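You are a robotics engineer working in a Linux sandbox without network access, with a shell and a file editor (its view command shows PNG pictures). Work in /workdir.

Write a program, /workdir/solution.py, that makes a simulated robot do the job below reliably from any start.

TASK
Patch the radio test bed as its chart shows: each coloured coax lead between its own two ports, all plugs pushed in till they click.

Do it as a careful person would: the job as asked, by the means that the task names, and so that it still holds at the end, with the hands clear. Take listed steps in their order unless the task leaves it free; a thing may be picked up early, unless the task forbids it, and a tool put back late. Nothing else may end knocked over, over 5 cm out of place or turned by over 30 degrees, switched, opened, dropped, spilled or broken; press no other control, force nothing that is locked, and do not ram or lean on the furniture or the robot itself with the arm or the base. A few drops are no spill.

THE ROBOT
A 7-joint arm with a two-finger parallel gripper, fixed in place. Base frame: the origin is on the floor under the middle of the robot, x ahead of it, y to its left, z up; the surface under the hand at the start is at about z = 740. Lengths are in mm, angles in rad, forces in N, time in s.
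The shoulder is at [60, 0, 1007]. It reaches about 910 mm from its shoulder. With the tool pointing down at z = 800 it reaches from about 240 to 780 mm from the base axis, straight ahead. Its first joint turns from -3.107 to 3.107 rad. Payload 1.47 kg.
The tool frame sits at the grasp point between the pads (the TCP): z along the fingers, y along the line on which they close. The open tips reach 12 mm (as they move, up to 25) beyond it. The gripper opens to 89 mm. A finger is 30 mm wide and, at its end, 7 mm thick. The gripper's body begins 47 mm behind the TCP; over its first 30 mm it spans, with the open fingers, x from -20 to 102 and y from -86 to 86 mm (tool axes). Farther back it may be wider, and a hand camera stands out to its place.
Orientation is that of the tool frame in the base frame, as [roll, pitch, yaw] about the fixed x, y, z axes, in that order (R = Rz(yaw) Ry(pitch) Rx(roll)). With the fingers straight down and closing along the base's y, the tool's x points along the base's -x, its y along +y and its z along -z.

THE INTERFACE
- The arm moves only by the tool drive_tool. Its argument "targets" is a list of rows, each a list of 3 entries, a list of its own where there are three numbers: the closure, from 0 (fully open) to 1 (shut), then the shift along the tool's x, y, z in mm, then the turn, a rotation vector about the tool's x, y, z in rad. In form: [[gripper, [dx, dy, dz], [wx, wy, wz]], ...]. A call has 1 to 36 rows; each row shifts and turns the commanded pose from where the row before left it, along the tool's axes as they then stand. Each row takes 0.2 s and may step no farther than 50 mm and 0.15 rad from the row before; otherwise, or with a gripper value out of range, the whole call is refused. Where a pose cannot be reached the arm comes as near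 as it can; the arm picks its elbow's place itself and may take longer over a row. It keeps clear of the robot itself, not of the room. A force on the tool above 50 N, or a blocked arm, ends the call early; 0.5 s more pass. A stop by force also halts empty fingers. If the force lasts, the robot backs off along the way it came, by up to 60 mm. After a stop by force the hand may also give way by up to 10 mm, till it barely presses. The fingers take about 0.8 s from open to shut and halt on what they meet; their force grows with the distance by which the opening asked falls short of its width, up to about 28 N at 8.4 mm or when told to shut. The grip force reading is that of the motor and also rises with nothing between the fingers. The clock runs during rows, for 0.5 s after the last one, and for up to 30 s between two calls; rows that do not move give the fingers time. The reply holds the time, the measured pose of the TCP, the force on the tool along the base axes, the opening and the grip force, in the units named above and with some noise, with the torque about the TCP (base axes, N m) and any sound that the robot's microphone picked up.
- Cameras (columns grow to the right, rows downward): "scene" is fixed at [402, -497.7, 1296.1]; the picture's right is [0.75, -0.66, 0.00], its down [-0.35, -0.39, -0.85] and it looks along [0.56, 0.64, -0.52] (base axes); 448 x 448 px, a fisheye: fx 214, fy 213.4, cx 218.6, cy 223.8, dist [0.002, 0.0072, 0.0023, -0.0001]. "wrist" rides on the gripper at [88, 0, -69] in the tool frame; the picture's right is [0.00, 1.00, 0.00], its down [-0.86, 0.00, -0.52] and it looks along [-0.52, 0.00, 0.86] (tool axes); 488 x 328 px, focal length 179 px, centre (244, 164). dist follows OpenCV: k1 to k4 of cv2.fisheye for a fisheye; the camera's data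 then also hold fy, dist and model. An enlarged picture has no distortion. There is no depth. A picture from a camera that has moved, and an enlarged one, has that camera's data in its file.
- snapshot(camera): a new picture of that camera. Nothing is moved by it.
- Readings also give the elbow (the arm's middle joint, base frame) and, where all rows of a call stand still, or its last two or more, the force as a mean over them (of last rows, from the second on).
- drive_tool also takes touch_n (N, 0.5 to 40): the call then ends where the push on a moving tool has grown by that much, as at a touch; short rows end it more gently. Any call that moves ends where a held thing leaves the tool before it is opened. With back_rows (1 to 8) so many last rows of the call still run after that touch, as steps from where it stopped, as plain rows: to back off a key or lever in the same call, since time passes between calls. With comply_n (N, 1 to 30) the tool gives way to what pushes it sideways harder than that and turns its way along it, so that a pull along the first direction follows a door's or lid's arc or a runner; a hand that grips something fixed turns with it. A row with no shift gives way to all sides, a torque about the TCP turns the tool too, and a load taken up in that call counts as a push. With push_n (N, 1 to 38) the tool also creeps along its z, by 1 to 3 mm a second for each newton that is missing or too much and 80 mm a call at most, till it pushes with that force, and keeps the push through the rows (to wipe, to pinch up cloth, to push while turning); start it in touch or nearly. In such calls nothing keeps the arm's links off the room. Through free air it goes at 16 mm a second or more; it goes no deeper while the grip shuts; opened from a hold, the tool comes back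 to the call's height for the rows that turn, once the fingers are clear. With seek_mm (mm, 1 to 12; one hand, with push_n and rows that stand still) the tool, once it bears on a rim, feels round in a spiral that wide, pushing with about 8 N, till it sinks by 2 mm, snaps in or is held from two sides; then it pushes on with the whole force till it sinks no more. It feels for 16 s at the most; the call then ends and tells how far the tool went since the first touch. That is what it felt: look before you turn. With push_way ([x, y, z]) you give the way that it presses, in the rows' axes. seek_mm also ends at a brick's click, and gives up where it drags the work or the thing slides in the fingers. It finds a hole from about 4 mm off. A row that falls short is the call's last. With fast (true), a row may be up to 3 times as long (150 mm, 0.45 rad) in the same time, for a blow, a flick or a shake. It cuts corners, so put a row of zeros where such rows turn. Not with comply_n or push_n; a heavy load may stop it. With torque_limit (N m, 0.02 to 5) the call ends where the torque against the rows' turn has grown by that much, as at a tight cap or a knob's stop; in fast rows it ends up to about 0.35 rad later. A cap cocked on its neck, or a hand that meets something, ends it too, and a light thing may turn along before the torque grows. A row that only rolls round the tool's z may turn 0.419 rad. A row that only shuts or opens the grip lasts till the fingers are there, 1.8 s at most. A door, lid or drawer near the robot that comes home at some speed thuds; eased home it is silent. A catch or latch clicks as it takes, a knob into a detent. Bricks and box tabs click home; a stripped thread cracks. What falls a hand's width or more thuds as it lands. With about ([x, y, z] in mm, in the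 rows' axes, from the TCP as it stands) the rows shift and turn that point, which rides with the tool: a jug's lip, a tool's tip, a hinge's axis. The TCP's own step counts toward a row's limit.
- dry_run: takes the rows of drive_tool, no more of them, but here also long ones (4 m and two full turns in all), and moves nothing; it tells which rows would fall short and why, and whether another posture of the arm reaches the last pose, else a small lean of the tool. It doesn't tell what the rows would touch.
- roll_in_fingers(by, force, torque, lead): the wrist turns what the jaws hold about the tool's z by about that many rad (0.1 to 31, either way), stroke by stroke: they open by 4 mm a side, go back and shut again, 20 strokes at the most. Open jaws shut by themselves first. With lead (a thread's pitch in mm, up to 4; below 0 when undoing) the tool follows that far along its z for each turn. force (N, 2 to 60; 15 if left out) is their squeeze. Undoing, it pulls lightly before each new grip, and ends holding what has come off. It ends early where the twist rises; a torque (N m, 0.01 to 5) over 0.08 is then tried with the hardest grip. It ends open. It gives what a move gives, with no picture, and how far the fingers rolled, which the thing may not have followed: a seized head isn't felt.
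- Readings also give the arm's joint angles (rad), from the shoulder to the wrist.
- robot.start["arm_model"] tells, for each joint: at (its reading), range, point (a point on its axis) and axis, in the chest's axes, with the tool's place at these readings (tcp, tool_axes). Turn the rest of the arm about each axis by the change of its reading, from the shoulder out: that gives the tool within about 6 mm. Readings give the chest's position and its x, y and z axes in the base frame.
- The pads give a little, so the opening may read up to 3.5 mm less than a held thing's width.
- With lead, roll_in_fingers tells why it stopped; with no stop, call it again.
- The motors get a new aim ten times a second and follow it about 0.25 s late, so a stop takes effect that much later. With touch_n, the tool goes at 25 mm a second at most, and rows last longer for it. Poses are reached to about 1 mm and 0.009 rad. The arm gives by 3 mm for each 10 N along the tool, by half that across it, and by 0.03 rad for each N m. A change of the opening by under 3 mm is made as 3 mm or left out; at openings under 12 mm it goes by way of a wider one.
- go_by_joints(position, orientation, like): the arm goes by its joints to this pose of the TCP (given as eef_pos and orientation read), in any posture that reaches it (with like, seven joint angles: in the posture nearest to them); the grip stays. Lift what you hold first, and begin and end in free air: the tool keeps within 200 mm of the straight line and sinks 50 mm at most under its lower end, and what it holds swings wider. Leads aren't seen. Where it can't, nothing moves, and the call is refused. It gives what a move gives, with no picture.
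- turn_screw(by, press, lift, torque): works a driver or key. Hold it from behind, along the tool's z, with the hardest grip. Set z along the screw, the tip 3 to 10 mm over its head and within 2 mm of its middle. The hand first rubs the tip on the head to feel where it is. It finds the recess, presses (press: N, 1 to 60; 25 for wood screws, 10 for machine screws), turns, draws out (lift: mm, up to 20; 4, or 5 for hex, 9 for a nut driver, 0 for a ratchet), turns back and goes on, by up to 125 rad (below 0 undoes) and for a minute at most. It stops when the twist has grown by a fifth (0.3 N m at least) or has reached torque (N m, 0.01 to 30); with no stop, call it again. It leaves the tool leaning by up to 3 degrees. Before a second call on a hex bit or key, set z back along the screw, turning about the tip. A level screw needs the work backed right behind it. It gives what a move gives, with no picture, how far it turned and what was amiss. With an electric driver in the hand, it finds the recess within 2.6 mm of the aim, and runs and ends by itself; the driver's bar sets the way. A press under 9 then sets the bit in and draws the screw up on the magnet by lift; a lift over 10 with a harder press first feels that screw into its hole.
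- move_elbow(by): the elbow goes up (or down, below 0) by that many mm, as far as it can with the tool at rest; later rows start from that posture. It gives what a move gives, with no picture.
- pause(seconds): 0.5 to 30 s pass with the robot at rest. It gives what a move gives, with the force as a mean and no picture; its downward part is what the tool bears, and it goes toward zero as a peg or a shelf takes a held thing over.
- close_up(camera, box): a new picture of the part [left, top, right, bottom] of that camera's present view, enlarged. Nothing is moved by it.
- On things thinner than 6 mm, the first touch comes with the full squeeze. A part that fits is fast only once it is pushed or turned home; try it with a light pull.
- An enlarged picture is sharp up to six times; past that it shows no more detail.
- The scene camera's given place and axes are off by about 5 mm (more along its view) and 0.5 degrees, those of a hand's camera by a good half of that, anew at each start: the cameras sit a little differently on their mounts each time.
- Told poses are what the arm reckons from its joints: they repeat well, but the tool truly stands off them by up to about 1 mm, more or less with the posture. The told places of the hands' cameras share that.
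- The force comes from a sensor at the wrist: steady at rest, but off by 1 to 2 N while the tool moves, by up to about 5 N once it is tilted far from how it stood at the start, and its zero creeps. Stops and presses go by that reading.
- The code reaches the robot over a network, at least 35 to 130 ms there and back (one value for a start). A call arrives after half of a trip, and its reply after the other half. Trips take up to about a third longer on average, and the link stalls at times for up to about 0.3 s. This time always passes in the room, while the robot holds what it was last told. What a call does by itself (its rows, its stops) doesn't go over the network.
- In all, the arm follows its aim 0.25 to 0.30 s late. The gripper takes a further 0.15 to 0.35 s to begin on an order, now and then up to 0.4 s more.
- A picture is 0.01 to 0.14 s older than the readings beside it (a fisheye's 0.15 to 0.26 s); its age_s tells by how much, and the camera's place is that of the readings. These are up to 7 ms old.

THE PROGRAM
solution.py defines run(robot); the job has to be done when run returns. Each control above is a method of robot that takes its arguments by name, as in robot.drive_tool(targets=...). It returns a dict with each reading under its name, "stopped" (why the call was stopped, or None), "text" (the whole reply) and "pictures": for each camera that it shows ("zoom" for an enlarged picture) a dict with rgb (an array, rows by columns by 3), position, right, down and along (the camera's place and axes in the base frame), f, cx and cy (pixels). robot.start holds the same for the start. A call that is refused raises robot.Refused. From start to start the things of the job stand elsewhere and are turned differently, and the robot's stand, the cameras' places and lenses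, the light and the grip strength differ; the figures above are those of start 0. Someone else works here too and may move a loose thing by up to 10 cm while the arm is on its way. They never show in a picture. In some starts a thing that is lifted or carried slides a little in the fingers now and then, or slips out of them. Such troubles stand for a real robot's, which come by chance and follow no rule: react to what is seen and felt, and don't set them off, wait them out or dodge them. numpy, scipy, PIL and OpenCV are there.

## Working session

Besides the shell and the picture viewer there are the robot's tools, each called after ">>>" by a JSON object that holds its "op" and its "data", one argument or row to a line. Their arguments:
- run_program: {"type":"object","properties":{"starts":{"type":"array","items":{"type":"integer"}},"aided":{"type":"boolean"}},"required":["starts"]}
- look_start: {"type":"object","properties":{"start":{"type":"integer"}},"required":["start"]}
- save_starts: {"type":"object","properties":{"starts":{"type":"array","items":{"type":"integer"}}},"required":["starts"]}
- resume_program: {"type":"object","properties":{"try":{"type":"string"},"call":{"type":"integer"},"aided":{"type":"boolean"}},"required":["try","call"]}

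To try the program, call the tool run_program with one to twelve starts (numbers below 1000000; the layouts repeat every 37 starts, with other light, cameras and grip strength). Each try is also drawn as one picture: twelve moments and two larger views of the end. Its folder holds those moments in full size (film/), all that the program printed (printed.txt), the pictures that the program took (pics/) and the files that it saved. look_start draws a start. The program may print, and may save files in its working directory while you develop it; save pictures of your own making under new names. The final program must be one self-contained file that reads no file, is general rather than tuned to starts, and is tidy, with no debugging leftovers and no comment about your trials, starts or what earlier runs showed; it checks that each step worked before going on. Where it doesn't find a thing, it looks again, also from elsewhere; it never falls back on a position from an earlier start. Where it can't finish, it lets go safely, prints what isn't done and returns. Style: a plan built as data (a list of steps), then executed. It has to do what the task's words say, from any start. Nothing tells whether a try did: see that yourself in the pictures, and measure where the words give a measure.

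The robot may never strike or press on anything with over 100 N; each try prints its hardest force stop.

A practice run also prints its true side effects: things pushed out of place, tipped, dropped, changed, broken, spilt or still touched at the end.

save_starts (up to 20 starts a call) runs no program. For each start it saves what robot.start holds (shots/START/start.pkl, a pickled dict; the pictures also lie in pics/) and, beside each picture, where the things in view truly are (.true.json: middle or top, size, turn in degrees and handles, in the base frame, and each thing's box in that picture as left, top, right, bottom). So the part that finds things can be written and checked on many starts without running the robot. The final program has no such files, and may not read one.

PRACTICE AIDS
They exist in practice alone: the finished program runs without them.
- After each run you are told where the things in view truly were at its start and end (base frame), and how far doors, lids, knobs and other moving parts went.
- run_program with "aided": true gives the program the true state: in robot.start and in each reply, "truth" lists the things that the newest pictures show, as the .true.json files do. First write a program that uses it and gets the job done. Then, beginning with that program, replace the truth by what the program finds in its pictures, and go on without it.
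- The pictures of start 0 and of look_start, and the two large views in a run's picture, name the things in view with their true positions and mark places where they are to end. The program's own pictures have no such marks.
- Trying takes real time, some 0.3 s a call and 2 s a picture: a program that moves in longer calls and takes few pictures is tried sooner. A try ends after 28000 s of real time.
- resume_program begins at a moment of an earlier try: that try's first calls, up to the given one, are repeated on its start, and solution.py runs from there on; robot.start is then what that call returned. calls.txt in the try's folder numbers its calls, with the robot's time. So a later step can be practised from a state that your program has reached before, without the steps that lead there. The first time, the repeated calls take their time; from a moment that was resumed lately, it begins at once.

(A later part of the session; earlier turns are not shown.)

>>> {"op": "run_program", "data": {
  "starts": [13,14,16,17,18,19,20,22,23]
}}

```text
start 13: the program ran to its end; ended at 664 s after 463 calls; force stops 0; side effects: none; picture: runs/018_start13/film.png
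truly, at the start (base frame, mm): red coax lead middle [233.0, 411.0, 743.0]; red coax plug middle [156.0, 570.0, 746.0], turned -3.0 degrees; red coax plug middle [396.0, 341.0, 746.0], turned -84.0 degrees; yellow coax lead middle [139.0, 456.0, 744.0]; yellow coax plug middle [67.0, 618.0, 746.0], turned -5.0 degrees; yellow coax plug middle [299.0, 381.0, 747.0], turned -87.0 degrees; blue coax lead middle [178.0, 347.0, 743.0]; blue coax plug middle [105.0, 509.0, 747.0], turned -4.0 degrees; blue coax plug middle [339.0, 273.0, 746.0], turned -86.0 degrees; green coax lead middle [458.0, 29.0, 745.0]; green coax plug middle [348.0, 151.0, 746.0], turned 7.0 degrees; green coax plug middle [623.0, 51.0, 747.0], turned -48.0 degrees; orange coax lead middle [557.0, 23.0, 743.0]; orange coax plug middle [519.0, 195.0, 746.0], turned -16.0 degrees; orange coax plug middle [701.0, -80.0, 746.0], turned -96.0 degrees; purple coax lead middle [487.0, 33.0, 744.0]
truly, at the end (base frame, mm): red coax lead middle [247.0, 421.0, 765.0]; red coax plug middle [206.0, 567.0, 780.0], turned -49.0 degrees; red coax plug middle [393.0, 377.0, 780.0], turned -44.0 degrees; yellow coax lead middle [230.0, 406.0, 761.0]; yellow coax plug middle [235.0, 533.0, 780.0], turned -50.0 degrees; yellow coax plug middle [362.0, 409.0, 780.0], turned -44.0 degrees; blue coax lead middle [282.0, 361.0, 765.0]; blue coax plug middle [264.0, 498.0, 780.0], turned -49.0 degrees; blue coax plug middle [426.0, 346.0, 780.0], turned -45.0 degrees; green coax lead middle [497.0, 151.0, 761.0]; green coax plug middle [479.0, 293.0, 779.0], turned -43.0 degrees; green coax plug middle [642.0, 125.0, 780.0], turned -54.0 degrees; orange coax lead middle [532.0, 114.0, 762.0]; orange coax plug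 middle [511.0, 261.0, 780.0], turned -43.0 degrees; orange coax plug middle [671.0, 88.0, 780.0], turned -51.0 degrees; purple coax lead middle [504.0, 126.0, 761.0]
[]

start 14: the program ran to its end; ended at 754 s after 550 calls; force stops 0; side effects: none; picture: runs/018_start14/film.png
truly, at the start (base frame, mm): red coax lead middle [117.0, 502.0, 743.0]; red coax plug middle [281.0, 435.0, 746.0], turned -84.0 degrees; yellow coax lead middle [110.0, 463.0, 745.0]; yellow coax plug middle [103.0, 641.0, 746.0], turned -25.0 degrees; yellow coax plug middle [231.0, 333.0, 746.0], turned -108.0 degrees; blue coax lead middle [84.0, 474.0, 743.0]; blue coax plug middle [246.0, 400.0, 746.0], turned -87.0 degrees; green coax lead middle [438.0, 190.0, 743.0]; green coax plug middle [364.0, 352.0, 746.0], turned -4.0 degrees; green coax plug middle [599.0, 117.0, 746.0], turned -86.0 degrees; orange coax lead middle [522.0, 105.0, 744.0]; orange coax plug middle [451.0, 265.0, 746.0], turned -4.0 degrees; orange coax plug middle [685.0, 29.0, 746.0], turned -86.0 degrees; purple coax lead middle [439.0, 139.0, 744.0]; purple coax plug middle [414.0, 309.0, 747.0], turned -25.0 degrees; purple coax plug middle [580.0, 34.0, 746.0], turned -98.0 degrees
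truly, at the end (base frame, mm): red coax lead middle [148.0, 508.0, 761.0]; red coax plug middle [112.0, 660.0, 780.0], turned -32.0 degrees; red coax plug middle [292.0, 475.0, 780.0], turned -48.0 degrees; yellow coax lead middle [140.0, 501.0, 760.0]; yellow coax plug middle [149.0, 637.0, 779.0], turned -34.0 degrees; yellow coax plug middle [262.0, 508.0, 780.0], turned -46.0 degrees; blue coax lead middle [192.0, 462.0, 766.0]; blue coax plug middle [188.0, 612.0, 780.0], turned -32.0 degrees; blue coax plug middle [323.0, 442.0, 780.0], turned -47.0 degrees; green coax lead middle [400.0, 244.0, 766.0]; green coax plug middle [374.0, 387.0, 780.0], turned -47.0 degrees; green coax plug middle [547.0, 216.0, 779.0], turned -49.0 degrees; orange coax lead middle [429.0, 210.0, 760.0]; orange coax plug middle [405.0, 352.0, 779.0], turned -44.0 degrees; orange coax plug middle [576.0, 182.0, 779.0], turned -50.0 degrees; purple coax lead middle [415.0, 207.0, 758.0]
[]

start 16: the program ran to its end; ended at 727 s after 501 calls; force stops 0; side effects: none; picture: runs/018_start16/film.png
truly, at the start (base frame, mm): red coax lead middle [193.0, 449.0, 743.0]; red coax plug middle [337.0, 348.0, 746.0], turned -97.0 degrees; yellow coax lead middle [58.0, 398.0, 743.0]; blue coax lead middle [132.0, 506.0, 744.0]; blue coax plug middle [289.0, 434.0, 746.0], turned -82.0 degrees; green coax lead middle [586.0, 139.0, 743.0]; green coax plug middle [477.0, 278.0, 746.0], turned 9.0 degrees; green coax plug middle [760.0, 105.0, 746.0], turned -72.0 degrees; orange coax lead middle [333.0, 98.0, 743.0]; orange coax plug middle [284.0, 268.0, 746.0], turned -12.0 degrees; orange coax plug middle [482.0, 2.0, 746.0], turned -94.0 degrees;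 purple coax lead middle [430.0, 94.0, 743.0]; purple coax plug middle [352.0, 253.0, 746.0], turned -2.0 degrees; purple coax plug middle [593.0, 25.0, 746.0], turned -84.0 degrees; channel emulator middle [475.0, 460.0, 774.0], turned -49.0 degrees; receiver middle [693.0, 253.0, 774.0], turned -51.0 degrees
truly, at the end (base frame, mm): red coax lead middle [203.0, 493.0, 764.0]; red coax plug middle [173.0, 645.0, 780.0], turned -37.0 degrees; red coax plug middle [348.0, 459.0, 780.0], turned -50.0 degrees; yellow coax lead middle [194.0, 486.0, 764.0]; yellow coax plug middle [208.0, 618.0, 780.0], turned -38.0 degrees; yellow coax plug middle [318.0, 492.0, 780.0], turned -48.0 degrees; blue coax lead middle [246.0, 444.0, 760.0]; blue coax plug middle [244.0, 590.0, 779.0], turned -38.0 degrees; blue coax plug middle [378.0, 425.0, 779.0], turned -49.0 degrees; green coax lead middle [465.0, 228.0, 764.0]; green coax plug middle [428.0, 368.0, 780.0], turned -47.0 degrees; green coax plug middle [618.0, 193.0, 780.0], turned -52.0 degrees; orange coax lead middle [492.0, 193.0, 770.0]; orange coax plug middle [458.0, 335.0, 780.0], turned -48.0 degrees; orange coax plug middle [645.0, 157.0, 780.0], turned -51.0 degrees; purple coax lead middle [466.0, 195.0, 760.0]
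[]

start 17: the program ran to its end; ended at 622 s after 434 calls; force stops 0; side effects: none; picture: runs/018_start17/film.png
truly, at the start (base frame, mm): red coax lead middle [283.0, 499.0, 743.0]; red coax plug middle [219.0, 665.0, 746.0], turned -7.0 degrees; red coax plug middle [440.0, 417.0, 746.0], turned -89.0 degrees; yellow coax lead middle [189.0, 359.0, 743.0]; yellow coax plug middle [109.0, 518.0, 746.0], turned -2.0 degrees; yellow coax plug middle [353.0, 293.0, 746.0], turned -84.0 degrees; blue coax lead middle [246.0, 421.0, 743.0]; blue coax plug middle [169.0, 581.0, 746.0], turned -3.0 degrees; blue coax plug middle [409.0, 351.0, 746.0], turned -85.0 degrees; green coax lead middle [550.0, 179.0, 743.0]; green coax plug middle [481.0, 345.0, 746.0], turned -8.0 degrees; orange coax lead middle [495.0, 61.0, 743.0]; orange coax plug middle [416.0, 220.0, 746.0], turned -2.0 degrees; orange coax plug middle [660.0, -6.0, 746.0], turned -84.0 degrees; purple coax lead middle [592.0, 91.0, 743.0]; purple coax plug middle [493.0, 239.0, 746.0], turned 5.0 degrees
truly, at the end (base frame, mm): red coax lead middle [339.0, 474.0, 760.0]; red coax plug middle [312.0, 633.0, 780.0], turned -28.0 degrees; red coax plug middle [472.0, 438.0, 779.0], turned -43.0 degrees; yellow coax lead middle [330.0, 469.0, 762.0]; yellow coax plug middle [351.0, 611.0, 780.0], turned -29.0 degrees; yellow coax plug middle [439.0, 468.0, 780.0], turned -41.0 degrees; blue coax lead middle [387.0, 433.0, 764.0]; blue coax plug middle [390.0, 589.0, 779.0], turned -29.0 degrees; blue coax plug middle [507.0, 408.0, 780.0], turned -41.0 degrees; green coax lead middle [608.0, 213.0, 762.0]; green coax plug middle [564.0, 359.0, 779.0], turned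 -40.0 degrees; green coax plug middle [758.0, 188.0, 780.0], turned -58.0 degrees; orange coax lead middle [630.0, 184.0, 768.0]; orange coax plug middle [598.0, 330.0, 780.0], turned -41.0 degrees; orange coax plug middle [783.0, 150.0, 780.0], turned -57.0 degrees; purple coax lead middle [612.0, 192.0, 761.0]
[]

start 18: the program ran to its end; ended at 821 s after 582 calls; force stops 0; side effects: none; picture: runs/018_start18/film.png
truly, at the start (base frame, mm): red coax lead middle [190.0, 570.0, 743.0]; red coax plug middle [126.0, 735.0, 746.0], turned -7.0 degrees; red coax plug middle [347.0, 487.0, 746.0], turned -89.0 degrees; yellow coax lead middle [91.0, 549.0, 743.0]; yellow coax plug middle [12.0, 707.0, 746.0], turned -2.0 degrees; yellow coax plug middle [255.0, 481.0, 746.0], turned -83.0 degrees; blue coax lead middle [126.0, 463.0, 744.0]; blue coax plug middle [65.0, 630.0, 747.0], turned -7.0 degrees; blue coax plug middle [282.0, 379.0, 746.0], turned -89.0 degrees; green coax lead middle [406.0, 247.0, 743.0]; green coax plug middle [367.0, 419.0, 746.0], turned -16.0 degrees; orange coax lead middle [493.0, 133.0, 748.0]; orange coax plug middle [469.0, 302.0, 746.0], turned -21.0 degrees; purple coax lead middle [321.0, 158.0, 743.0]; purple coax plug middle [237.0, 314.0, 746.0], turned 0.0 degrees
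truly, at the end (base frame, mm): red coax lead middle [230.0, 507.0, 764.0]; red coax plug middle [185.0, 644.0, 780.0], turned -40.0 degrees; red coax plug middle [382.0, 497.0, 780.0], turned -43.0 degrees; yellow coax lead middle [221.0, 495.0, 763.0]; yellow coax plug middle [218.0, 614.0, 780.0], turned -41.0 degrees; yellow coax plug middle [349.0, 526.0, 780.0], turned -42.0 degrees; blue coax lead middle [275.0, 455.0, 761.0]; blue coax plug middle [252.0, 585.0, 780.0], turned -41.0 degrees; blue coax plug middle [415.0, 465.0, 780.0], turned -43.0 degrees; green coax lead middle [501.0, 272.0, 765.0]; green coax plug middle [471.0, 415.0, 780.0], turned -42.0 degrees; green coax plug middle [655.0, 238.0, 780.0], turned -60.0 degrees; orange coax lead middle [525.0, 245.0, 763.0]; orange coax plug middle [504.0, 385.0, 780.0], turned -42.0 degrees; orange coax plug middle [678.0, 199.0, 779.0], turned -60.0 degrees; purple coax lead middle [509.0, 248.0, 764.0]
[]

start 19: the program ran to its end; ended at 649 s after 458 calls; force stops 0; side effects: none; picture: runs/018_start19/film.png
truly, at the start (base frame, mm): red coax lead middle [210.0, 564.0, 743.0]; red coax plug middle [139.0, 726.0, 746.0], turned -5.0 degrees; red coax plug middle [370.0, 487.0, 746.0], turned -87.0 degrees; yellow coax lead middle [115.0, 445.0, 743.0]; yellow coax plug middle [26.0, 598.0, 746.0], turned 2.0 degrees; yellow coax plug middle [283.0, 388.0, 746.0], turned -80.0 degrees; blue coax lead middle [217.0, 443.0, 743.0]; blue coax plug middle [116.0, 584.0, 746.0], turned 7.0 degrees; blue coax plug middle [390.0, 397.0, 746.0], turned -75.0 degrees; green coax lead middle [577.0, 232.0, 743.0]; green coax plug middle [508.0, 393.0, 746.0], turned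 -6.0 degrees; orange coax lead middle [398.0, 147.0, 742.0]; orange coax plug middle [348.0, 317.0, 746.0], turned -12.0 degrees; purple coax lead middle [532.0, 289.0, 745.0]; purple coax plug middle [450.0, 440.0, 746.0], turned -4.0 degrees
truly, at the end (base frame, mm): red coax lead middle [273.0, 550.0, 765.0]; red coax plug middle [218.0, 690.0, 779.0], turned -37.0 degrees; red coax plug middle [426.0, 531.0, 779.0], turned -41.0 degrees; yellow coax lead middle [261.0, 536.0, 763.0]; yellow coax plug middle [252.0, 663.0, 780.0], turned -41.0 degrees; yellow coax plug middle [391.0, 558.0, 780.0], turned -38.0 degrees; blue coax lead middle [313.0, 503.0, 762.0]; blue coax plug middle [286.0, 633.0, 780.0], turned -40.0 degrees; blue coax plug middle [461.0, 501.0, 780.0], turned -39.0 degrees; green coax lead middle [548.0, 304.0, 767.0]; green coax plug middle [519.0, 454.0, 779.0], turned -37.0 degrees; green coax plug middle [692.0, 277.0, 780.0], turned -47.0 degrees; orange coax lead middle [580.0, 275.0, 771.0]; orange coax plug middle [554.0, 426.0, 780.0], turned -39.0 degrees; orange coax plug middle [724.0, 245.0, 780.0], turned -47.0 degrees; purple coax lead middle [554.0, 284.0, 760.0]
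[]

start 20: the program ran to its end; ended at 1096 s after 798 calls; force stops 0; side effects: none; picture: runs/018_start20/film.png
truly, at the start (base frame, mm): red coax lead middle [294.0, 295.0, 744.0]; red coax plug middle [299.0, 471.0, 746.0], turned -27.0 degrees; red coax plug middle [415.0, 181.0, 746.0], turned -96.0 degrees; yellow coax lead middle [240.0, 308.0, 745.0]; yellow coax plug middle [155.0, 463.0, 746.0], turned 1.0 degrees; yellow coax plug middle [407.0, 251.0, 746.0], turned -81.0 degrees; blue coax lead middle [284.0, 374.0, 743.0]; blue coax plug middle [214.0, 535.0, 746.0], turned -4.0 degrees; blue coax plug middle [445.0, 304.0, 746.0], turned -86.0 degrees; green coax lead middle [694.0, 99.0, 743.0]; green coax plug middle [621.0, 260.0, 746.0], turned -4.0 degrees; orange coax lead middle [550.0, 48.0, 743.0]; orange coax plug middle [493.0, 216.0, 746.0], turned -10.0 degrees; purple coax lead middle [614.0, 84.0, 743.0]; purple coax plug middle [541.0, 245.0, 746.0], turned -4.0 degrees
truly, at the end (base frame, mm): red coax lead middle [361.0, 433.0, 767.0]; red coax plug middle [316.0, 579.0, 780.0], turned -38.0 degrees; red coax plug middle [511.0, 410.0, 779.0], turned -45.0 degrees; yellow coax lead middle [354.0, 422.0, 759.0]; yellow coax plug middle [351.0, 551.0, 780.0], turned -39.0 degrees; yellow coax plug middle [479.0, 441.0, 780.0], turned -43.0 degrees; blue coax lead middle [404.0, 382.0, 766.0]; blue coax plug middle [386.0, 523.0, 780.0], turned -39.0 degrees; blue coax plug middle [544.0, 378.0, 780.0], turned -44.0 degrees; green coax lead middle [655.0, 185.0, 763.0]; green coax plug middle [599.0, 326.0, 779.0], turned -40.0 degrees; green coax plug middle [805.0, 162.0, 780.0], turned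 -38.0 degrees; orange coax lead middle [674.0, 158.0, 763.0]; orange coax plug middle [631.0, 296.0, 780.0], turned -43.0 degrees; orange coax plug middle [836.0, 131.0, 747.0], turned -64.0 degrees; purple coax lead middle [652.0, 152.0, 759.0]
['receiver C']

start 22: the program ran to its end; ended at 669 s after 485 calls; force stops 0; side effects: none; picture: runs/018_start22/film.png
truly, at the start (base frame, mm): red coax lead middle [162.0, 503.0, 743.0]; red coax plug middle [310.0, 405.0, 746.0], turned -95.0 degrees; yellow coax lead middle [129.0, 324.0, 743.0]; yellow coax plug middle [299.0, 271.0, 746.0], turned -79.0 degrees; blue coax lead middle [155.0, 403.0, 743.0]; blue coax plug middle [316.0, 329.0, 746.0], turned -86.0 degrees; green coax lead middle [457.0, 153.0, 743.0]; green coax plug middle [388.0, 316.0, 746.0], turned -5.0 degrees; green coax plug middle [616.0, 74.0, 746.0], turned -90.0 degrees; orange coax lead middle [607.0, 38.0, 744.0]; orange coax plug middle [494.0, 175.0, 747.0], turned 11.0 degrees; purple coax lead middle [438.0, 64.0, 743.0]; purple coax plug middle [365.0, 225.0, 746.0], turned -4.0 degrees; purple coax plug middle [599.0, -10.0, 746.0], turned -86.0 degrees; channel emulator middle [504.0, 429.0, 774.0], turned -53.0 degrees; receiver middle [713.0, 207.0, 774.0], turned -55.0 degrees
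truly, at the end (base frame, mm): red coax lead middle [220.0, 448.0, 763.0]; red coax plug middle [179.0, 581.0, 779.0], turned -42.0 degrees; red coax plug middle [377.0, 436.0, 780.0], turned -53.0 degrees; yellow coax lead middle [216.0, 438.0, 764.0]; yellow coax plug middle [212.0, 550.0, 780.0], turned -43.0 degrees; yellow coax plug middle [350.0, 472.0, 780.0], turned -53.0 degrees; blue coax lead middle [260.0, 394.0, 760.0]; blue coax plug middle [245.0, 520.0, 779.0], turned -43.0 degrees; blue coax plug middle [404.0, 400.0, 780.0], turned -52.0 degrees; green coax lead middle [481.0, 198.0, 766.0]; green coax plug middle [450.0, 340.0, 780.0], turned -52.0 degrees; green coax plug middle [634.0, 152.0, 779.0], turned -57.0 degrees; orange coax lead middle [509.0, 162.0, 758.0]; orange coax plug middle [477.0, 304.0, 779.0], turned -50.0 degrees; orange coax plug middle [659.0, 115.0, 779.0], turned -57.0 degrees; purple coax lead middle [481.0, 165.0, 761.0]
[]

start 23: the program ran to its end; ended at 737 s after 504 calls; force stops 0; side effects: none; picture: runs/018_start23/film.png
truly, at the start (base frame, mm): red coax lead middle [296.0, 473.0, 743.0]; red coax plug middle [223.0, 634.0, 746.0], turned -4.0 degrees; red coax plug middle [458.0, 400.0, 746.0], turned -86.0 degrees; yellow coax lead middle [238.0, 353.0, 743.0]; yellow coax plug middle [142.0, 502.0, 746.0], turned 4.0 degrees; yellow coax plug middle [409.0, 303.0, 746.0], turned -78.0 degrees; blue coax lead middle [261.0, 438.0, 743.0]; blue coax plug middle [187.0, 599.0, 746.0], turned -4.0 degrees; blue coax plug middle [422.0, 364.0, 746.0], turned -86.0 degrees; green coax lead middle [674.0, 137.0, 743.0]; green coax plug middle [581.0, 288.0, 746.0], turned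 3.0 degrees; green coax plug middle [843.0, 85.0, 746.0], turned -79.0 degrees; orange coax lead middle [531.0, 44.0, 743.0]; orange coax plug middle [439.0, 196.0, 746.0], turned 3.0 degrees; orange coax plug middle [700.0, -10.0, 746.0], turned -79.0 degrees; purple coax lead middle [579.0, 119.0, 743.0]
truly, at the end (base frame, mm): red coax lead middle [315.0, 481.0, 764.0]; red coax plug middle [281.0, 627.0, 780.0], turned -43.0 degrees; red coax plug middle [461.0, 447.0, 780.0], turned -46.0 degrees; yellow coax lead middle [303.0, 468.0, 762.0]; yellow coax plug middle [313.0, 595.0, 780.0], turned -44.0 degrees; yellow coax plug middle [430.0, 479.0, 780.0], turned -45.0 degrees; blue coax lead middle [355.0, 425.0, 762.0]; blue coax plug middle [345.0, 564.0, 780.0], turned -44.0 degrees; blue coax plug middle [493.0, 414.0, 779.0], turned -45.0 degrees; green coax lead middle [576.0, 218.0, 762.0]; green coax plug middle [546.0, 360.0, 779.0], turned -43.0 degrees; green coax plug middle [724.0, 192.0, 779.0], turned -48.0 degrees; orange coax lead middle [607.0, 186.0, 769.0]; orange coax plug middle [578.0, 330.0, 780.0], turned -45.0 degrees; orange coax plug middle [755.0, 158.0, 780.0], turned -47.0 degrees; purple coax lead middle [581.0, 189.0, 760.0]
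[]
```

```bash
cd /workdir && python3 sm.py 18
```

```text
== 018_start13 [152 t664] real time 777.968
   [85 t308] OUT 2 orange [518, 199] 0.7 [] 11 crowded
   [85 t308] draw 11 183 [492, 45] [572, -13] [528, 163] G(0.0,0.0)
   [92 t343] OUT 2 orange [498, 136] 1.1 [G(0.0,0.0)] 12 crowded
   [128 t531] IN 1 yellow [299, 376] 0.7 [G(0.0,0.0)] 12 crowded
   F 17 11 12 16 12 11 14 19 13 14 11 21
== 018_start14 [188 t754] real time 948.823
   [59 t173] receiver A purple [582, 34] -0.1 [G(0.0,0.0)] 12 crowded
   [59 t182] touch 4.1 [-0.1, 0.2, -0.7]
   [104 t401] OUT 1 green [371, 347] 1.0 [G(0.0,13)] 1 crowded
   [104 t408] touch 34 [-0.2, 0.3, 29]
   [104 t408] SETBACK the fingers came down on something
   [111 t418] OUT 1 green [371, 346] 1.0 [G(0.0,13)] 2 crowded
   [111 t425] touch 24 [-0.3, 0.6, 19]
   [111 t425] SETBACK the fingers came down on something
   [118 t436] OUT 1 green [371, 347] 1.0 [G(0.0,13)] 1 
   [118 t443] touch 24 [0.3, 0.0, 23]
   [118 t443] SETBACK the fingers came down on something
   [143 t541] OUT 1 green [371, 347] 1.0 [G(0.0,13)] 2 
   [143 t547] touch 24 [-0.0, 0.1, 23]
   [143 t547] SETBACK the fingers came down on something
   [168 t654] OUT 1 green [371, 347] 1.0 [G(0.0,13)] 2 
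   [168 t662] touch 24 [0.3, -0.0, 22]
   [168 t662] SETBACK the fingers came down on something
   [175 t672] OUT 1 green [371, 346] 1.0 [G(0.0,13)] 2 
   [175 t672] draw 11 75 [340, 278] [464, 169] [429, 235] G(0.0,0.0)
   [182 t702] OUT 1 green [406, 268] 1.3 [G(0.0,0.0)] 12 crowded
   F 12 14 12 22 12 12 12 13 23 13 20 22
   inspect -2.5 -2.5 -2.0 -2.0 -4.0 -2.0 -0.5 -0.5 -1.5 -2.0 -2.5 -1.0
== 018_start16 [177 t727] real time 791.581
   [65 t97] receiver B green [762, 106] 0.2 [] 0 
   [65 t97] draw 24 75 [689, 91] [623, 57] [693, 82] G(0.4,0.0)
   [146 t537] held -2.6 1.1 0.9
   F 14 18 14 22 20 13 14 11 20 13 12 17
== 018_start17 [145 t622] real time 675.232
   F 13 14 18 12 10 17 14 18 16 15 18 13
== 018_start18 [181 t821] real time 949.875
   [46 t75] transmitter A red [126, 736] 1.4 [] 0 
   [46 t75] draw 24 48 [122, 679] [126, 604] [106, 647] G(0.4,0.0)
   [64 t245] SETBACK the red plug did not click into IN 2
   [80 t293] held 0.7 5.1 0.6
   [150 t639] IN 1 yellow [251, 436] 0.7 [] 12 crowded
   [150 t639] draw 24 48 [214, 405] [147, 371] [185, 400] G(0.0,0.0)
   F 10 24X(-5) 16X(-9) 25X(-4) 16X(-9) 17X(-9) 25X(-4) 13X(-9) 24 12 17 23 11 12 20 11 15 18 16
== 018_start19 [145 t649] real time 726.882
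   F 15 10 13 18 12 19 15 25X(-3) 17X(-7) 21 12 15 15 13
== 018_start20 [331 t1096] real time 1169.039
   [42 t94] held 0.4 7.7 0.6
   [42 t94] SETBACK the green plug has shifted between the fingers
   [49 t116] draw 24 39 [772, 46] [742, 46] [776, 66] G(0.1,0.0)
   [65 t186] draw 24 39 [605, 231] [595, 203] [592, 242] G(0.0,0.0)
   [108 t397] receiver C orange [705, -36] -0.6 [G(0.4,13)] 1 
   [110 t422] held -2.0 9.3 0.5
   [110 t422] SETBACK the orange plug has shifted between the fingers
   [117 t445] receiver C orange [705, -36] -0.6 [G(0.4,13)] 1 
   [119 t470] held -1.2 9.0 0.7
   [119 t519] SETBACK the orange plug did not click into receiver C
   [122 t527] receiver [815, 174, 781] 0.9 0.9
   [130 t536] receiver C orange [835, 120] 0.3 [G(0.4,13)] 1 
   [130 t548] SETBACK the fingers did not close on the orange lead
   [155 t659] receiver C orange [837, 121] 0.3 [G(0.4,13)] 1 
   [155 t670] SETBACK the fingers did not close on the orange lead
   [205 t758] SETBACK the red plug is no longer where it was seen
   [234 t784] transmitter A red [300, 473] 1.2 [] 0 
   [234 t784] draw 24 75 [281, 402] [411, 399] [348, 441] G(0.0,0.0)
   [243 t836] held -0.8 -1.6 0.6
   [250 t863] receiver C orange [837, 125] 0.3 [G(0.4,13)] 1 
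   [250 t874] SETBACK the fingers did not close on the orange lead
   [275 t981] receiver C orange [838, 129] 0.4 [G(0.4,13)] 1 
   [275 t993] SETBACK the fingers did not close on the orange lead
   [292 t1018] receiver C orange [838, 129] 0.4 [G(0.4,13)] 1 
   [292 t1032] SETBACK the fingers did not close on the orange lead
   [299 t1043] receiver C orange [837, 131] 0.4 [] 0 
   [299 t1043] SETBACK the orange plug cannot be taken where it lies
   [306 t1052] receiver C orange [837, 131] 0.4 [] 0 
   [306 t1052] SETBACK the orange plug cannot be taken where it lies
   [313 t1061] receiver C orange [837, 131] 0.4 [] 0 
   [313 t1061] SETBACK the orange plug cannot be taken where it lies
   [320 t1069] receiver C orange [837, 131] 0.4 [] 0 
   [320 t1069] SETBACK the orange plug cannot be taken where it lies
   [327 t1078] receiver C orange [837, 131] 0.4 [] 0 
   [327 t1078] SETBACK the orange plug cannot be taken where it lies
   F 15 22 12 14 14 21X(-7) 13X(-7) 9X(2) 0X(7) 10 13 16 14 13 23
   inspect -2.0 -1.0 -1.5 -1.0 -1.5 0.00 -1.0 -1.0 -0.5 -2.5 -3.0 -2.0 -2.0 -0.5 -1.0 -2.5 -0.5 -1.0 -1.0 -1.5 -2.0 -3.0
== 018_start22 [176 t669] real time 725.981
   [83 t192] receiver B green [618, 73] 0.0 [G(0.0,0.0)] 12 crowded
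   F 15 13 11 18 12 16 12 13 17 23 13 24
== 018_start23 [177 t737] real time 766.542
   [52 t84] receiver B green [845, 85] 0.1 [] 0 
   [52 t84] draw 24 39 [793, 78] [693, 75] [731, 80] G(0.1,0.0)
   [128 t448] OUT 3 purple [502, 289] 0.9 [] 12 crowded
   [128 t448] draw 24 39 [481, 257] [468, 230] [471, 269] G(0.0,0.0)
   F 12 13 14 18 12 19 12 17 15 11 14 20
```

```bash
cd /workdir && wc -l src/*.py && cat build.sh && cat src/a_base.py
```

```text
  395 src/a_base.py
  149 src/b_find.py
  199 src/c_leads.py
  565 src/d_job.py
   53 src/e_plan.py
   43 src/z_dev.py
 1404 total
#!/bin/bash
cd /workdir
cat src/a_base.py src/b_find.py src/c_leads.py src/d_job.py > sol_dev.py
cat sol_dev.py ${1:-src/e_plan.py} src/z_dev.py > solution.py
python3 -c "import ast;ast.parse(open('solution.py').read())"
"""Patch the radio test bed as its chart shows.

The wrist camera finds the instruments, their ports and the leads, and reads the chart.
Each plug is then taken from above by its body, carried to its port and pushed in till it
clicks. Lengths are in mm, angles in rad, forces in N; a heading is an angle about the vertical.
"""
import itertools
from collections import Counter
from dataclasses import dataclass, field, replace

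import cv2
import numpy as np
from scipy.spatial.transform import Rotation

UP = np.array([0.0, 0.0, 1.0])

# Arm and hand.
WRIST_BACK, WRIST_SIDE = 247.0, 76.0    # from the TCP to the wrist's centre
STRETCH_MIN, STRETCH_MAX = 150.0, 634.0  # usable distance from the shoulder to that centre
FULL_GAP, GRASP_GAP, NARROW_GAP = 89.0, 20.0, 16.0
FINGER_TIP, FINGER_HALF, FINGER_THICK = 25.0, 15.0, 7.8
FINGERS_HALF, KNUCKLES_HALF = 26.0, 61.0  # half the hand's width, low down and at an instrument's top
PLUG_LIFT, CABLE_LIFT, HIGH_LIFT = 1.5, 0.6, 4.8  # how far over the bench the fingers shut; high clears a cable
TILTS = (0.0, 0.15, 0.3, 0.45)           # leans of the hand that lengthen its reach
BACKS = (0.0, 7.0, 13.0)                 # shifts of the fingers towards a plug's cable that gain room
STAND_OFF = 10.0                         # from pin to panel while a plug is let down
SNAG = 12.0                              # the pull at which a carried lead counts as caught
PUSH_LIMIT = 26.0                        # a harder push would slide an instrument
PROBES = [(0, 0), (0, -2), (0, 2), (0, -3.8), (0, 3.8), (2, -1), (-2, -1)]  # where to try for a hole: (left, up)
FREE_ROWS = 172                          # rows of the wrist picture that the fingers never hide

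# Instruments: name -> width and the side offsets of its groups of three ports, left to right.
INSTRUMENTS = {"transmitter": (180.0, [0.0]), "emulator": (340.0, [82.5, -82.5]), "receiver": (180.0, [0.0])}
PORT_NAMES = ["transmitter A", "transmitter B", "transmitter C", "IN 1", "IN 2", "IN 3",
              "OUT 1", "OUT 2", "OUT 3", "receiver A", "receiver B", "receiver C"]
ROW_OWNERS = [name for name, (_, rows) in INSTRUMENTS.items() for _ in rows]
BOX_DEPTH, BOX_HEIGHT, BOX_SPACING = 160.0, 68.0, 300.0
LETTERING_BACK, LETTERING_HALF = 28.0, np.array([20.0, 70.0])  # the patch of a top that names a row of ports
PORT_HEIGHT, PORT_PITCH, RING_RADIUS = 40.0, 45.0, 9.5
NOMINAL_BENCH = 740.0

# A plug along its axis, from its middle: pin, collar, body, cone.
TIP, COLLAR_FRONT, BODY_FRONT, BODY_BACK, CONE_BACK = 24.0, 16.0, 11.0, -14.0, -24.0
PIVOT = -3.0     # about where a held plug pitches between the fingers
TETHER = 310.0   # how far apart a lead's plugs may safely be taken
PIN_RADIUS, COLLAR_RADIUS, BODY_RADIUS, CABLE_RADIUS = 3.25, 6.0, 6.5, 2.1

# Hue ranges (degrees) of the leads once the bench has been balanced to its own colour.
HUES = {"red": (-18, 11), "orange": (11, 35), "yellow": (35, 62), "green": (95, 170),
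        "blue": (198, 245), "purple": (250, 305)}
COLOURS = list(HUES)
BENCH_RGB = np.array([176.0, 164.0, 138.0])


class Setback(Exception):
    """A step did not work; the job may still be finished another way."""


# ---------------------------------------------------------------- geometry

def ahead(heading):
    return np.array([np.cos(heading), np.sin(heading), 0.0])


def leftward(heading):
    return np.array([-np.sin(heading), np.cos(heading), 0.0])


def heading_of(vector):
    return float(np.arctan2(vector[1], vector[0]))


def wrap(angle):
    return (angle + np.pi) % (2 * np.pi) - np.pi


def at_height(point, z):
    return np.array([point[0], point[1], z], float)


def flat_distance(a, b):
    return float(np.hypot(a[0] - b[0], a[1] - b[1]))


def tool_frame(heading, tilt=0.0):
    """Fingers down, camera side towards the heading, finger tips swung forward by the tilt."""
    x = np.cos(tilt) * ahead(heading) + np.sin(tilt) * UP
    z = np.sin(tilt) * ahead(heading) - np.cos(tilt) * UP
    return np.column_stack([x, np.cross(z, x), z])


def lattice(*axes):
    """All combinations of the given values, one to a row."""
    return np.stack(np.meshgrid(*axes, indexing="ij"), -1).reshape(-1, len(axes)).astype(float)


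def place(points, origin, heading):
    """Flat points given as (ahead, left) of a pose, in the base frame."""
    points = np.asarray(points, float)
    return origin + points[..., :1] * ahead(heading) + points[..., 1:2] * leftward(heading)


def outside(points, middle, heading, half):
    """Level distance of points from a rectangle; below zero inside it."""
    offset = np.asarray(points) - middle
    out = np.abs(np.stack([offset @ ahead(heading), offset @ leftward(heading)], -1)) - half
    return np.linalg.norm(np.maximum(out, 0), axis=-1) + np.minimum(out.max(-1), 0)


# ---------------------------------------------------------------- the arm

class Arm:
    """Moves the tool to poses of the base frame and keeps the latest readings."""

    def __init__(self, robot):
        self.robot = robot
        self.shoulder = np.add(robot.start["chest position"], robot.start["arm_model"]["point"][1])
        self.closure = 0.0
        self.read(robot.start)
        self.aim = self.pos

    def read(self, reply):
        self.pos = np.array(reply["eef_pos"], float)
        self.rot = Rotation.from_euler("xyz", reply["orientation"]).as_matrix()
        self.joints = np.array(reply["joint angles"], float)
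        self.force = np.array(reply.get("mean force", reply["contact_force"]), float)
        self.gap = reply["finger_gap"]
        self.heard = str(reply.get("heard", ""))
        self.stopped = reply["stopped"]

    def azimuth(self, point):
        return heading_of(point - self.shoulder)

    def stretch(self, pos, rot):
        """Distance from the shoulder to the wrist's centre at a tool pose."""
        axis = rot[:, 2]
        back = pos - WRIST_BACK * axis - self.shoulder
        along = back @ axis
        return float(np.hypot(along, np.linalg.norm(back - along * axis) - WRIST_SIDE))

    def reaches(self, pos, rot):
        facing_out = abs(wrap(heading_of(-np.cross(rot[:, 1], UP)) - self.azimuth(pos))) < 2.75
        return facing_out and STRETCH_MIN < self.stretch(pos, rot) < STRETCH_MAX

    def drive(self, rows, **options):
        """Run rows of (shift, turn); False if they were stopped early."""
        rows = [[self.closure, [float(v) for v in shift], [float(v) for v in turn]] for shift, turn in rows]
        for first in range(0, len(rows), 36):
            self.read(self.robot.drive_tool(targets=rows[first:first + 36], **options))
            if self.stopped:
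                return False
        return True

    def rest(self, count):
        return [(np.zeros(3), np.zeros(3))] * count

    def follow(self, poses, step=40.0, settle=1, **options):
        """Go through the poses on straight lines; False if stopped early."""
        pos, rot, rows = self.pos, self.rot, []
        for goal, goal_rot in poses:
            turn = Rotation.from_matrix(rot.T @ goal_rot).as_rotvec()
            count = int(max(np.linalg.norm(goal - pos) / step, np.linalg.norm(turn) / 0.13)) + 1
            for _ in range(count):
                rows.append((rot.T @ (goal - pos) / count, turn / count))
                rot = rot @ Rotation.from_rotvec(turn / count).as_matrix()
            pos = goal
        done = self.drive(rows + self.rest(settle), **options)
        self.aim = self.pos
        return done

    def move(self, pos, rot=None, **options):
        return self.follow([(pos, self.rot if rot is None else rot)], **options)

    def shift(self, offset):
        """Shift the commanded place, from which a loaded tool stands off, by a short step."""
        done = self.drive([(self.rot.T @ offset, np.zeros(3))] + self.rest(2))
        self.aim = self.aim + offset if done else self.pos

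    def relax(self, free):
        """Give way till the force is again what it was in free air."""
        self.shift(self.pos - self.aim)
        for _ in range(6):
            load = self.force - free
            if np.linalg.norm(load) < 2.5:
                return
            self.shift(0.35 * load * min(1.0, 20 / np.linalg.norm(load)))

    def touch(self, way):
        """Go along a way till the tool bears lightly on something; False if it meets nothing."""
        free, direction = self.force, way / np.linalg.norm(way)
        if self.move(self.pos + way, step=5, settle=0, touch_n=3):
            return False
        for _ in range(5):
            self.shift(0.8 * direction)
            if (free - self.force) @ direction > 1.5:
                return True
        return False

    def trim(self, pos, rot):
        """Take out what is left of the error at a pose in free air."""
        for _ in range(2):
            turn = Rotation.from_matrix(self.rot.T @ rot).magnitude()
            if np.linalg.norm(pos - self.pos) < 0.7 and turn < 0.01:
                return
            self.move(pos, rot)

    def travel(self, pos, rot, floor, **options):
        """Go to a pose round the shoulder, crossing no lower than the floor."""
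        def polar(point, frame):
            heading = heading_of(np.cross(UP, frame[:, 1]))
            bearing = self.azimuth(point)
            return np.array([bearing, flat_distance(point, self.shoulder), max(point[2], floor),
                             wrap(heading - bearing), np.arctan2(frame[2, 0], -frame[2, 2])])

        start, end = polar(self.pos, self.rot), polar(pos, rot)
        start[3] = wrap(start[3] + self.joints[6]) - self.joints[6]
        count = int(max(abs(end[0] - start[0]) / 0.07, abs(end[3] - start[3]) / 0.2)) + 1
        poses = [(at_height(self.pos, floor), self.rot)] if self.pos[2] < floor - 3 else []
        for share in np.arange(1, count + 1) / count:
            bearing, radius, z, heading, tilt = start + share * (end - start)
            poses.append((at_height(self.shoulder + radius * ahead(bearing), z), tool_frame(bearing + heading, tilt)))
        if pos[2] < floor:
            poses.append((pos, rot))
        if not self.follow(poses, step=46.0, settle=2, **options) or np.linalg.norm(self.pos - pos) > 12:
            raise Setback(f"the arm did not get to its place ({self.stopped})")

    def unwind(self, pos, rot):
        """Go by joints to a pose in free air, in the plain elbow-up posture; False if there is no such way."""
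        like = [self.azimuth(pos), -0.3, 0.0, 2.0, 0.0, 1.0, 0.0]
        orientation = Rotation.from_matrix(rot).as_euler("xyz").tolist()
        try:
            self.read(self.robot.go_by_joints(position=[float(v) for v in pos], orientation=orientation, like=like))
        except self.robot.Refused:
            return False
        return self.drive(self.rest(2))

    def twisted(self):
        swivel = abs(np.sin(self.joints[1]) * np.sin(self.joints[2]))
        return swivel > 0.2 or abs(self.joints[2]) > 1.0 or abs(self.joints[4]) > 0.7

    def set_gap(self, gap):
        self.closure = float(np.clip(1 - gap / FULL_GAP, 0, 1))
        self.drive(self.rest(3))


# ---------------------------------------------------------------- pictures

@dataclass
class View:
    """A colour-balanced picture with its pinhole camera (axes: right, down, along)."""
    rgb: np.ndarray
    position: np.ndarray
    axes: np.ndarray
    f: float
    centre: np.ndarray

    def project(self, points):
        local = (np.asarray(points, float) - self.position) @ self.axes
        return self.centre + self.f * local[..., :2] / np.maximum(local[..., 2:], 1e-3)

    def rays(self, pixels):
        flat = (np.asarray(pixels, float) - self.centre) / self.f
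        return np.concatenate([flat, np.ones_like(flat[..., :1])], -1) @ self.axes.T


def sample(image, pixels):
    """Bilinear values of an image at (column, row) places; zero outside."""
    pixels = np.asarray(pixels, np.float32)
    count = pixels.size // 2
    padded = np.zeros((-(-count // 1024) * 1024, 2), np.float32)
    padded[:count] = pixels.reshape(-1, 2)
    values = cv2.remap(np.asarray(image, np.float32), padded.reshape(-1, 1024, 2), None, cv2.INTER_LINEAR)
    return values.reshape(len(padded), -1)[:count].reshape(pixels.shape[:-1] + image.shape[2:])


def hsv(rgb):
    """Hue in degrees from -40, saturation, and value as a share of the bench's."""
    hue, saturation, value = cv2.split(cv2.cvtColor(np.asarray(rgb, np.float32), cv2.COLOR_RGB2HSV))
    return (hue + 40) % 360 - 40, saturation, value / BENCH_RGB[0]


def lead_labels(rgb):
    """For each pixel the index of its lead colour, or -1."""
    hue, saturation, value = hsv(rgb)
    labels = np.full(hue.shape, -1, np.int8)
    for index, (colour, (low, high)) in enumerate(HUES.items()):
        vivid = {"yellow": 0.48, "orange": 0.46, "red": 0.42}.get(colour, 0.3)
        labels[(hue >= low) & (hue < high) & (saturation > vivid) & (value > 0.2)] = index
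    return labels


def goldness(rgb):
    hue, saturation, value = hsv(rgb)
    return np.clip((saturation - 0.35) / 0.25, 0, 1) * ((hue > 22) & (hue < 62) & (value > 0.2))


def bench_mask(rgb):
    hue, saturation, value = hsv(rgb)
    return (hue > 24) & (hue < 66) & (saturation > 0.13) & (saturation < 0.38) & (value > 0.35)


class Map:
    """Pictures laid flat on a level plane: columns run along the heading, rows to its left.

    What lies behind a screen, given by the corners of a convex thing, is left out."""

    def __init__(self, views, middle, heading, half, mm, screens=()):
        self.views, self.middle, self.heading, self.mm = views, np.asarray(middle, float), heading, mm
        self.half = np.round(np.asarray(half, float) / mm)
        points = self.points()
        self.rgb = np.zeros(points.shape, np.float32)
        self.seen = np.zeros(points.shape[:2], bool)
        for view in views:
            pixels, free = view.project(points), np.ones(view.rgb.shape[:2], np.uint8)
            for corners in screens:
                cv2.fillConvexPoly(free, cv2.convexHull(np.clip(view.project(corners), -2e4, 2e4).astype(np.int32)), 0)
            inside = (sample(free, pixels) > 0.99) & ~self.seen
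            if inside.any():
                self.rgb[inside] = sample(view.rgb, pixels[inside])
                self.seen |= inside

    def point(self, pixels):
        return place((np.asarray(pixels, float) - self.half) * self.mm, self.middle, self.heading)

    def points(self):
        return self.point(np.stack(np.meshgrid(*map(np.arange, 2 * self.half + 1)), -1))

    def pixel(self, points):
        offset = np.asarray(points, float) - self.middle
        return np.stack([offset @ ahead(self.heading), offset @ leftward(self.heading)], -1) / self.mm + self.half


class Eye:
    """The wrist camera, with its colour balance and its true seat on the hand."""

    def __init__(self, robot, arm):
        self.robot, self.arm = robot, arm
        told = robot.start["pictures"]["wrist"]
        self.size = np.array(told["rgb"].shape[1::-1], float)
        self.f, self.centre = told["f"], np.array([told["cx"], told["cy"]])
        self.axes = arm.rot.T @ np.column_stack([told["right"], told["down"], told["along"]])
        self.told_seat = arm.rot.T @ (told["position"] - arm.pos)
        self.seat = self.told_seat.copy()
        self.gain = np.ones(3)

    def take(self, box=None):
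        """A picture of the whole view, or an enlarged one of a box in it."""
        if box is None:
            told = self.robot.snapshot(camera="wrist")["pictures"]["wrist"]
        else:
            told = self.robot.close_up(camera="wrist", box=[int(round(v)) for v in box])["pictures"]["zoom"]
        position = told["position"] + self.arm.rot @ (self.seat - self.told_seat)
        return View((told["rgb"] * self.gain).astype(np.float32), position,
                    np.column_stack([told["right"], told["down"], told["along"]]),
                    told["f"], np.array([told["cx"], told["cy"]]) - 0.5)

    def balance(self, view):
        """Set the colour balance by the bench in a picture, and give that picture anew."""
        change = BENCH_RGB / bench_colour(view.rgb / self.gain) / self.gain
        self.gain = self.gain * change
        return replace(view, rgb=(view.rgb * change).astype(np.float32))

    def outlook(self):
        return View(None, self.arm.pos + self.arm.rot @ self.seat, self.arm.rot @ self.axes, self.f, self.centre)

    def frame(self, points):
        """One enlarged picture that holds the points as far as the camera sees them."""
        pixels = np.clip(self.outlook().project(points), 0, self.size)
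        low, high = pixels.min(0), pixels.max(0)
        half = self.size / 2 * np.clip(np.max((high - low) / self.size), 1 / 6, 1)
        middle = np.clip((low + high) / 2, half, self.size - half)
        return self.take([*(middle - half), *(middle + half)])

    def tiles(self, points, zoom):
        """Enlarged pictures that together cover the points, above the fingers."""
        pixels = np.clip(self.outlook().project(points), 0, [self.size[0], FREE_ROWS])
        low, high, tile = pixels.min(0), pixels.max(0), self.size / zoom
        starts = []
        for axis, limit in enumerate([self.size[0], FREE_ROWS]):
            count = int(np.ceil((high[axis] - low[axis] - 4) / (tile[axis] - 2)))
            first = np.linspace(low[axis], high[axis] - tile[axis], count) if count > 1 \
                else [(low[axis] + high[axis] - tile[axis]) / 2]
            starts.append(np.clip(first, 0, limit - tile[axis]))
        return [self.take([*corner, *(corner + tile)]) for corner in lattice(*starts)]

    def pose(self, points, tilt):
        """Outward-facing tool poses of one tilt that put the camera at the points, or as near as the arm gets."""
        heading = self.arm.azimuth(points[0])
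        for shift in np.arange(0, 300, 10.0):
            for lean in sorted(np.arange(tilt % 0.1, max(tilt, 0.75) + 0.01, 0.1), key=lambda t: abs(t - tilt)):
                rot = tool_frame(heading, lean)
                places = [point - shift * ahead(heading) - rot @ self.seat for point in points]
                if all(self.arm.reaches(pos, rot) for pos in places):
                    return places, rot
        raise Setback("no place to look from")
```

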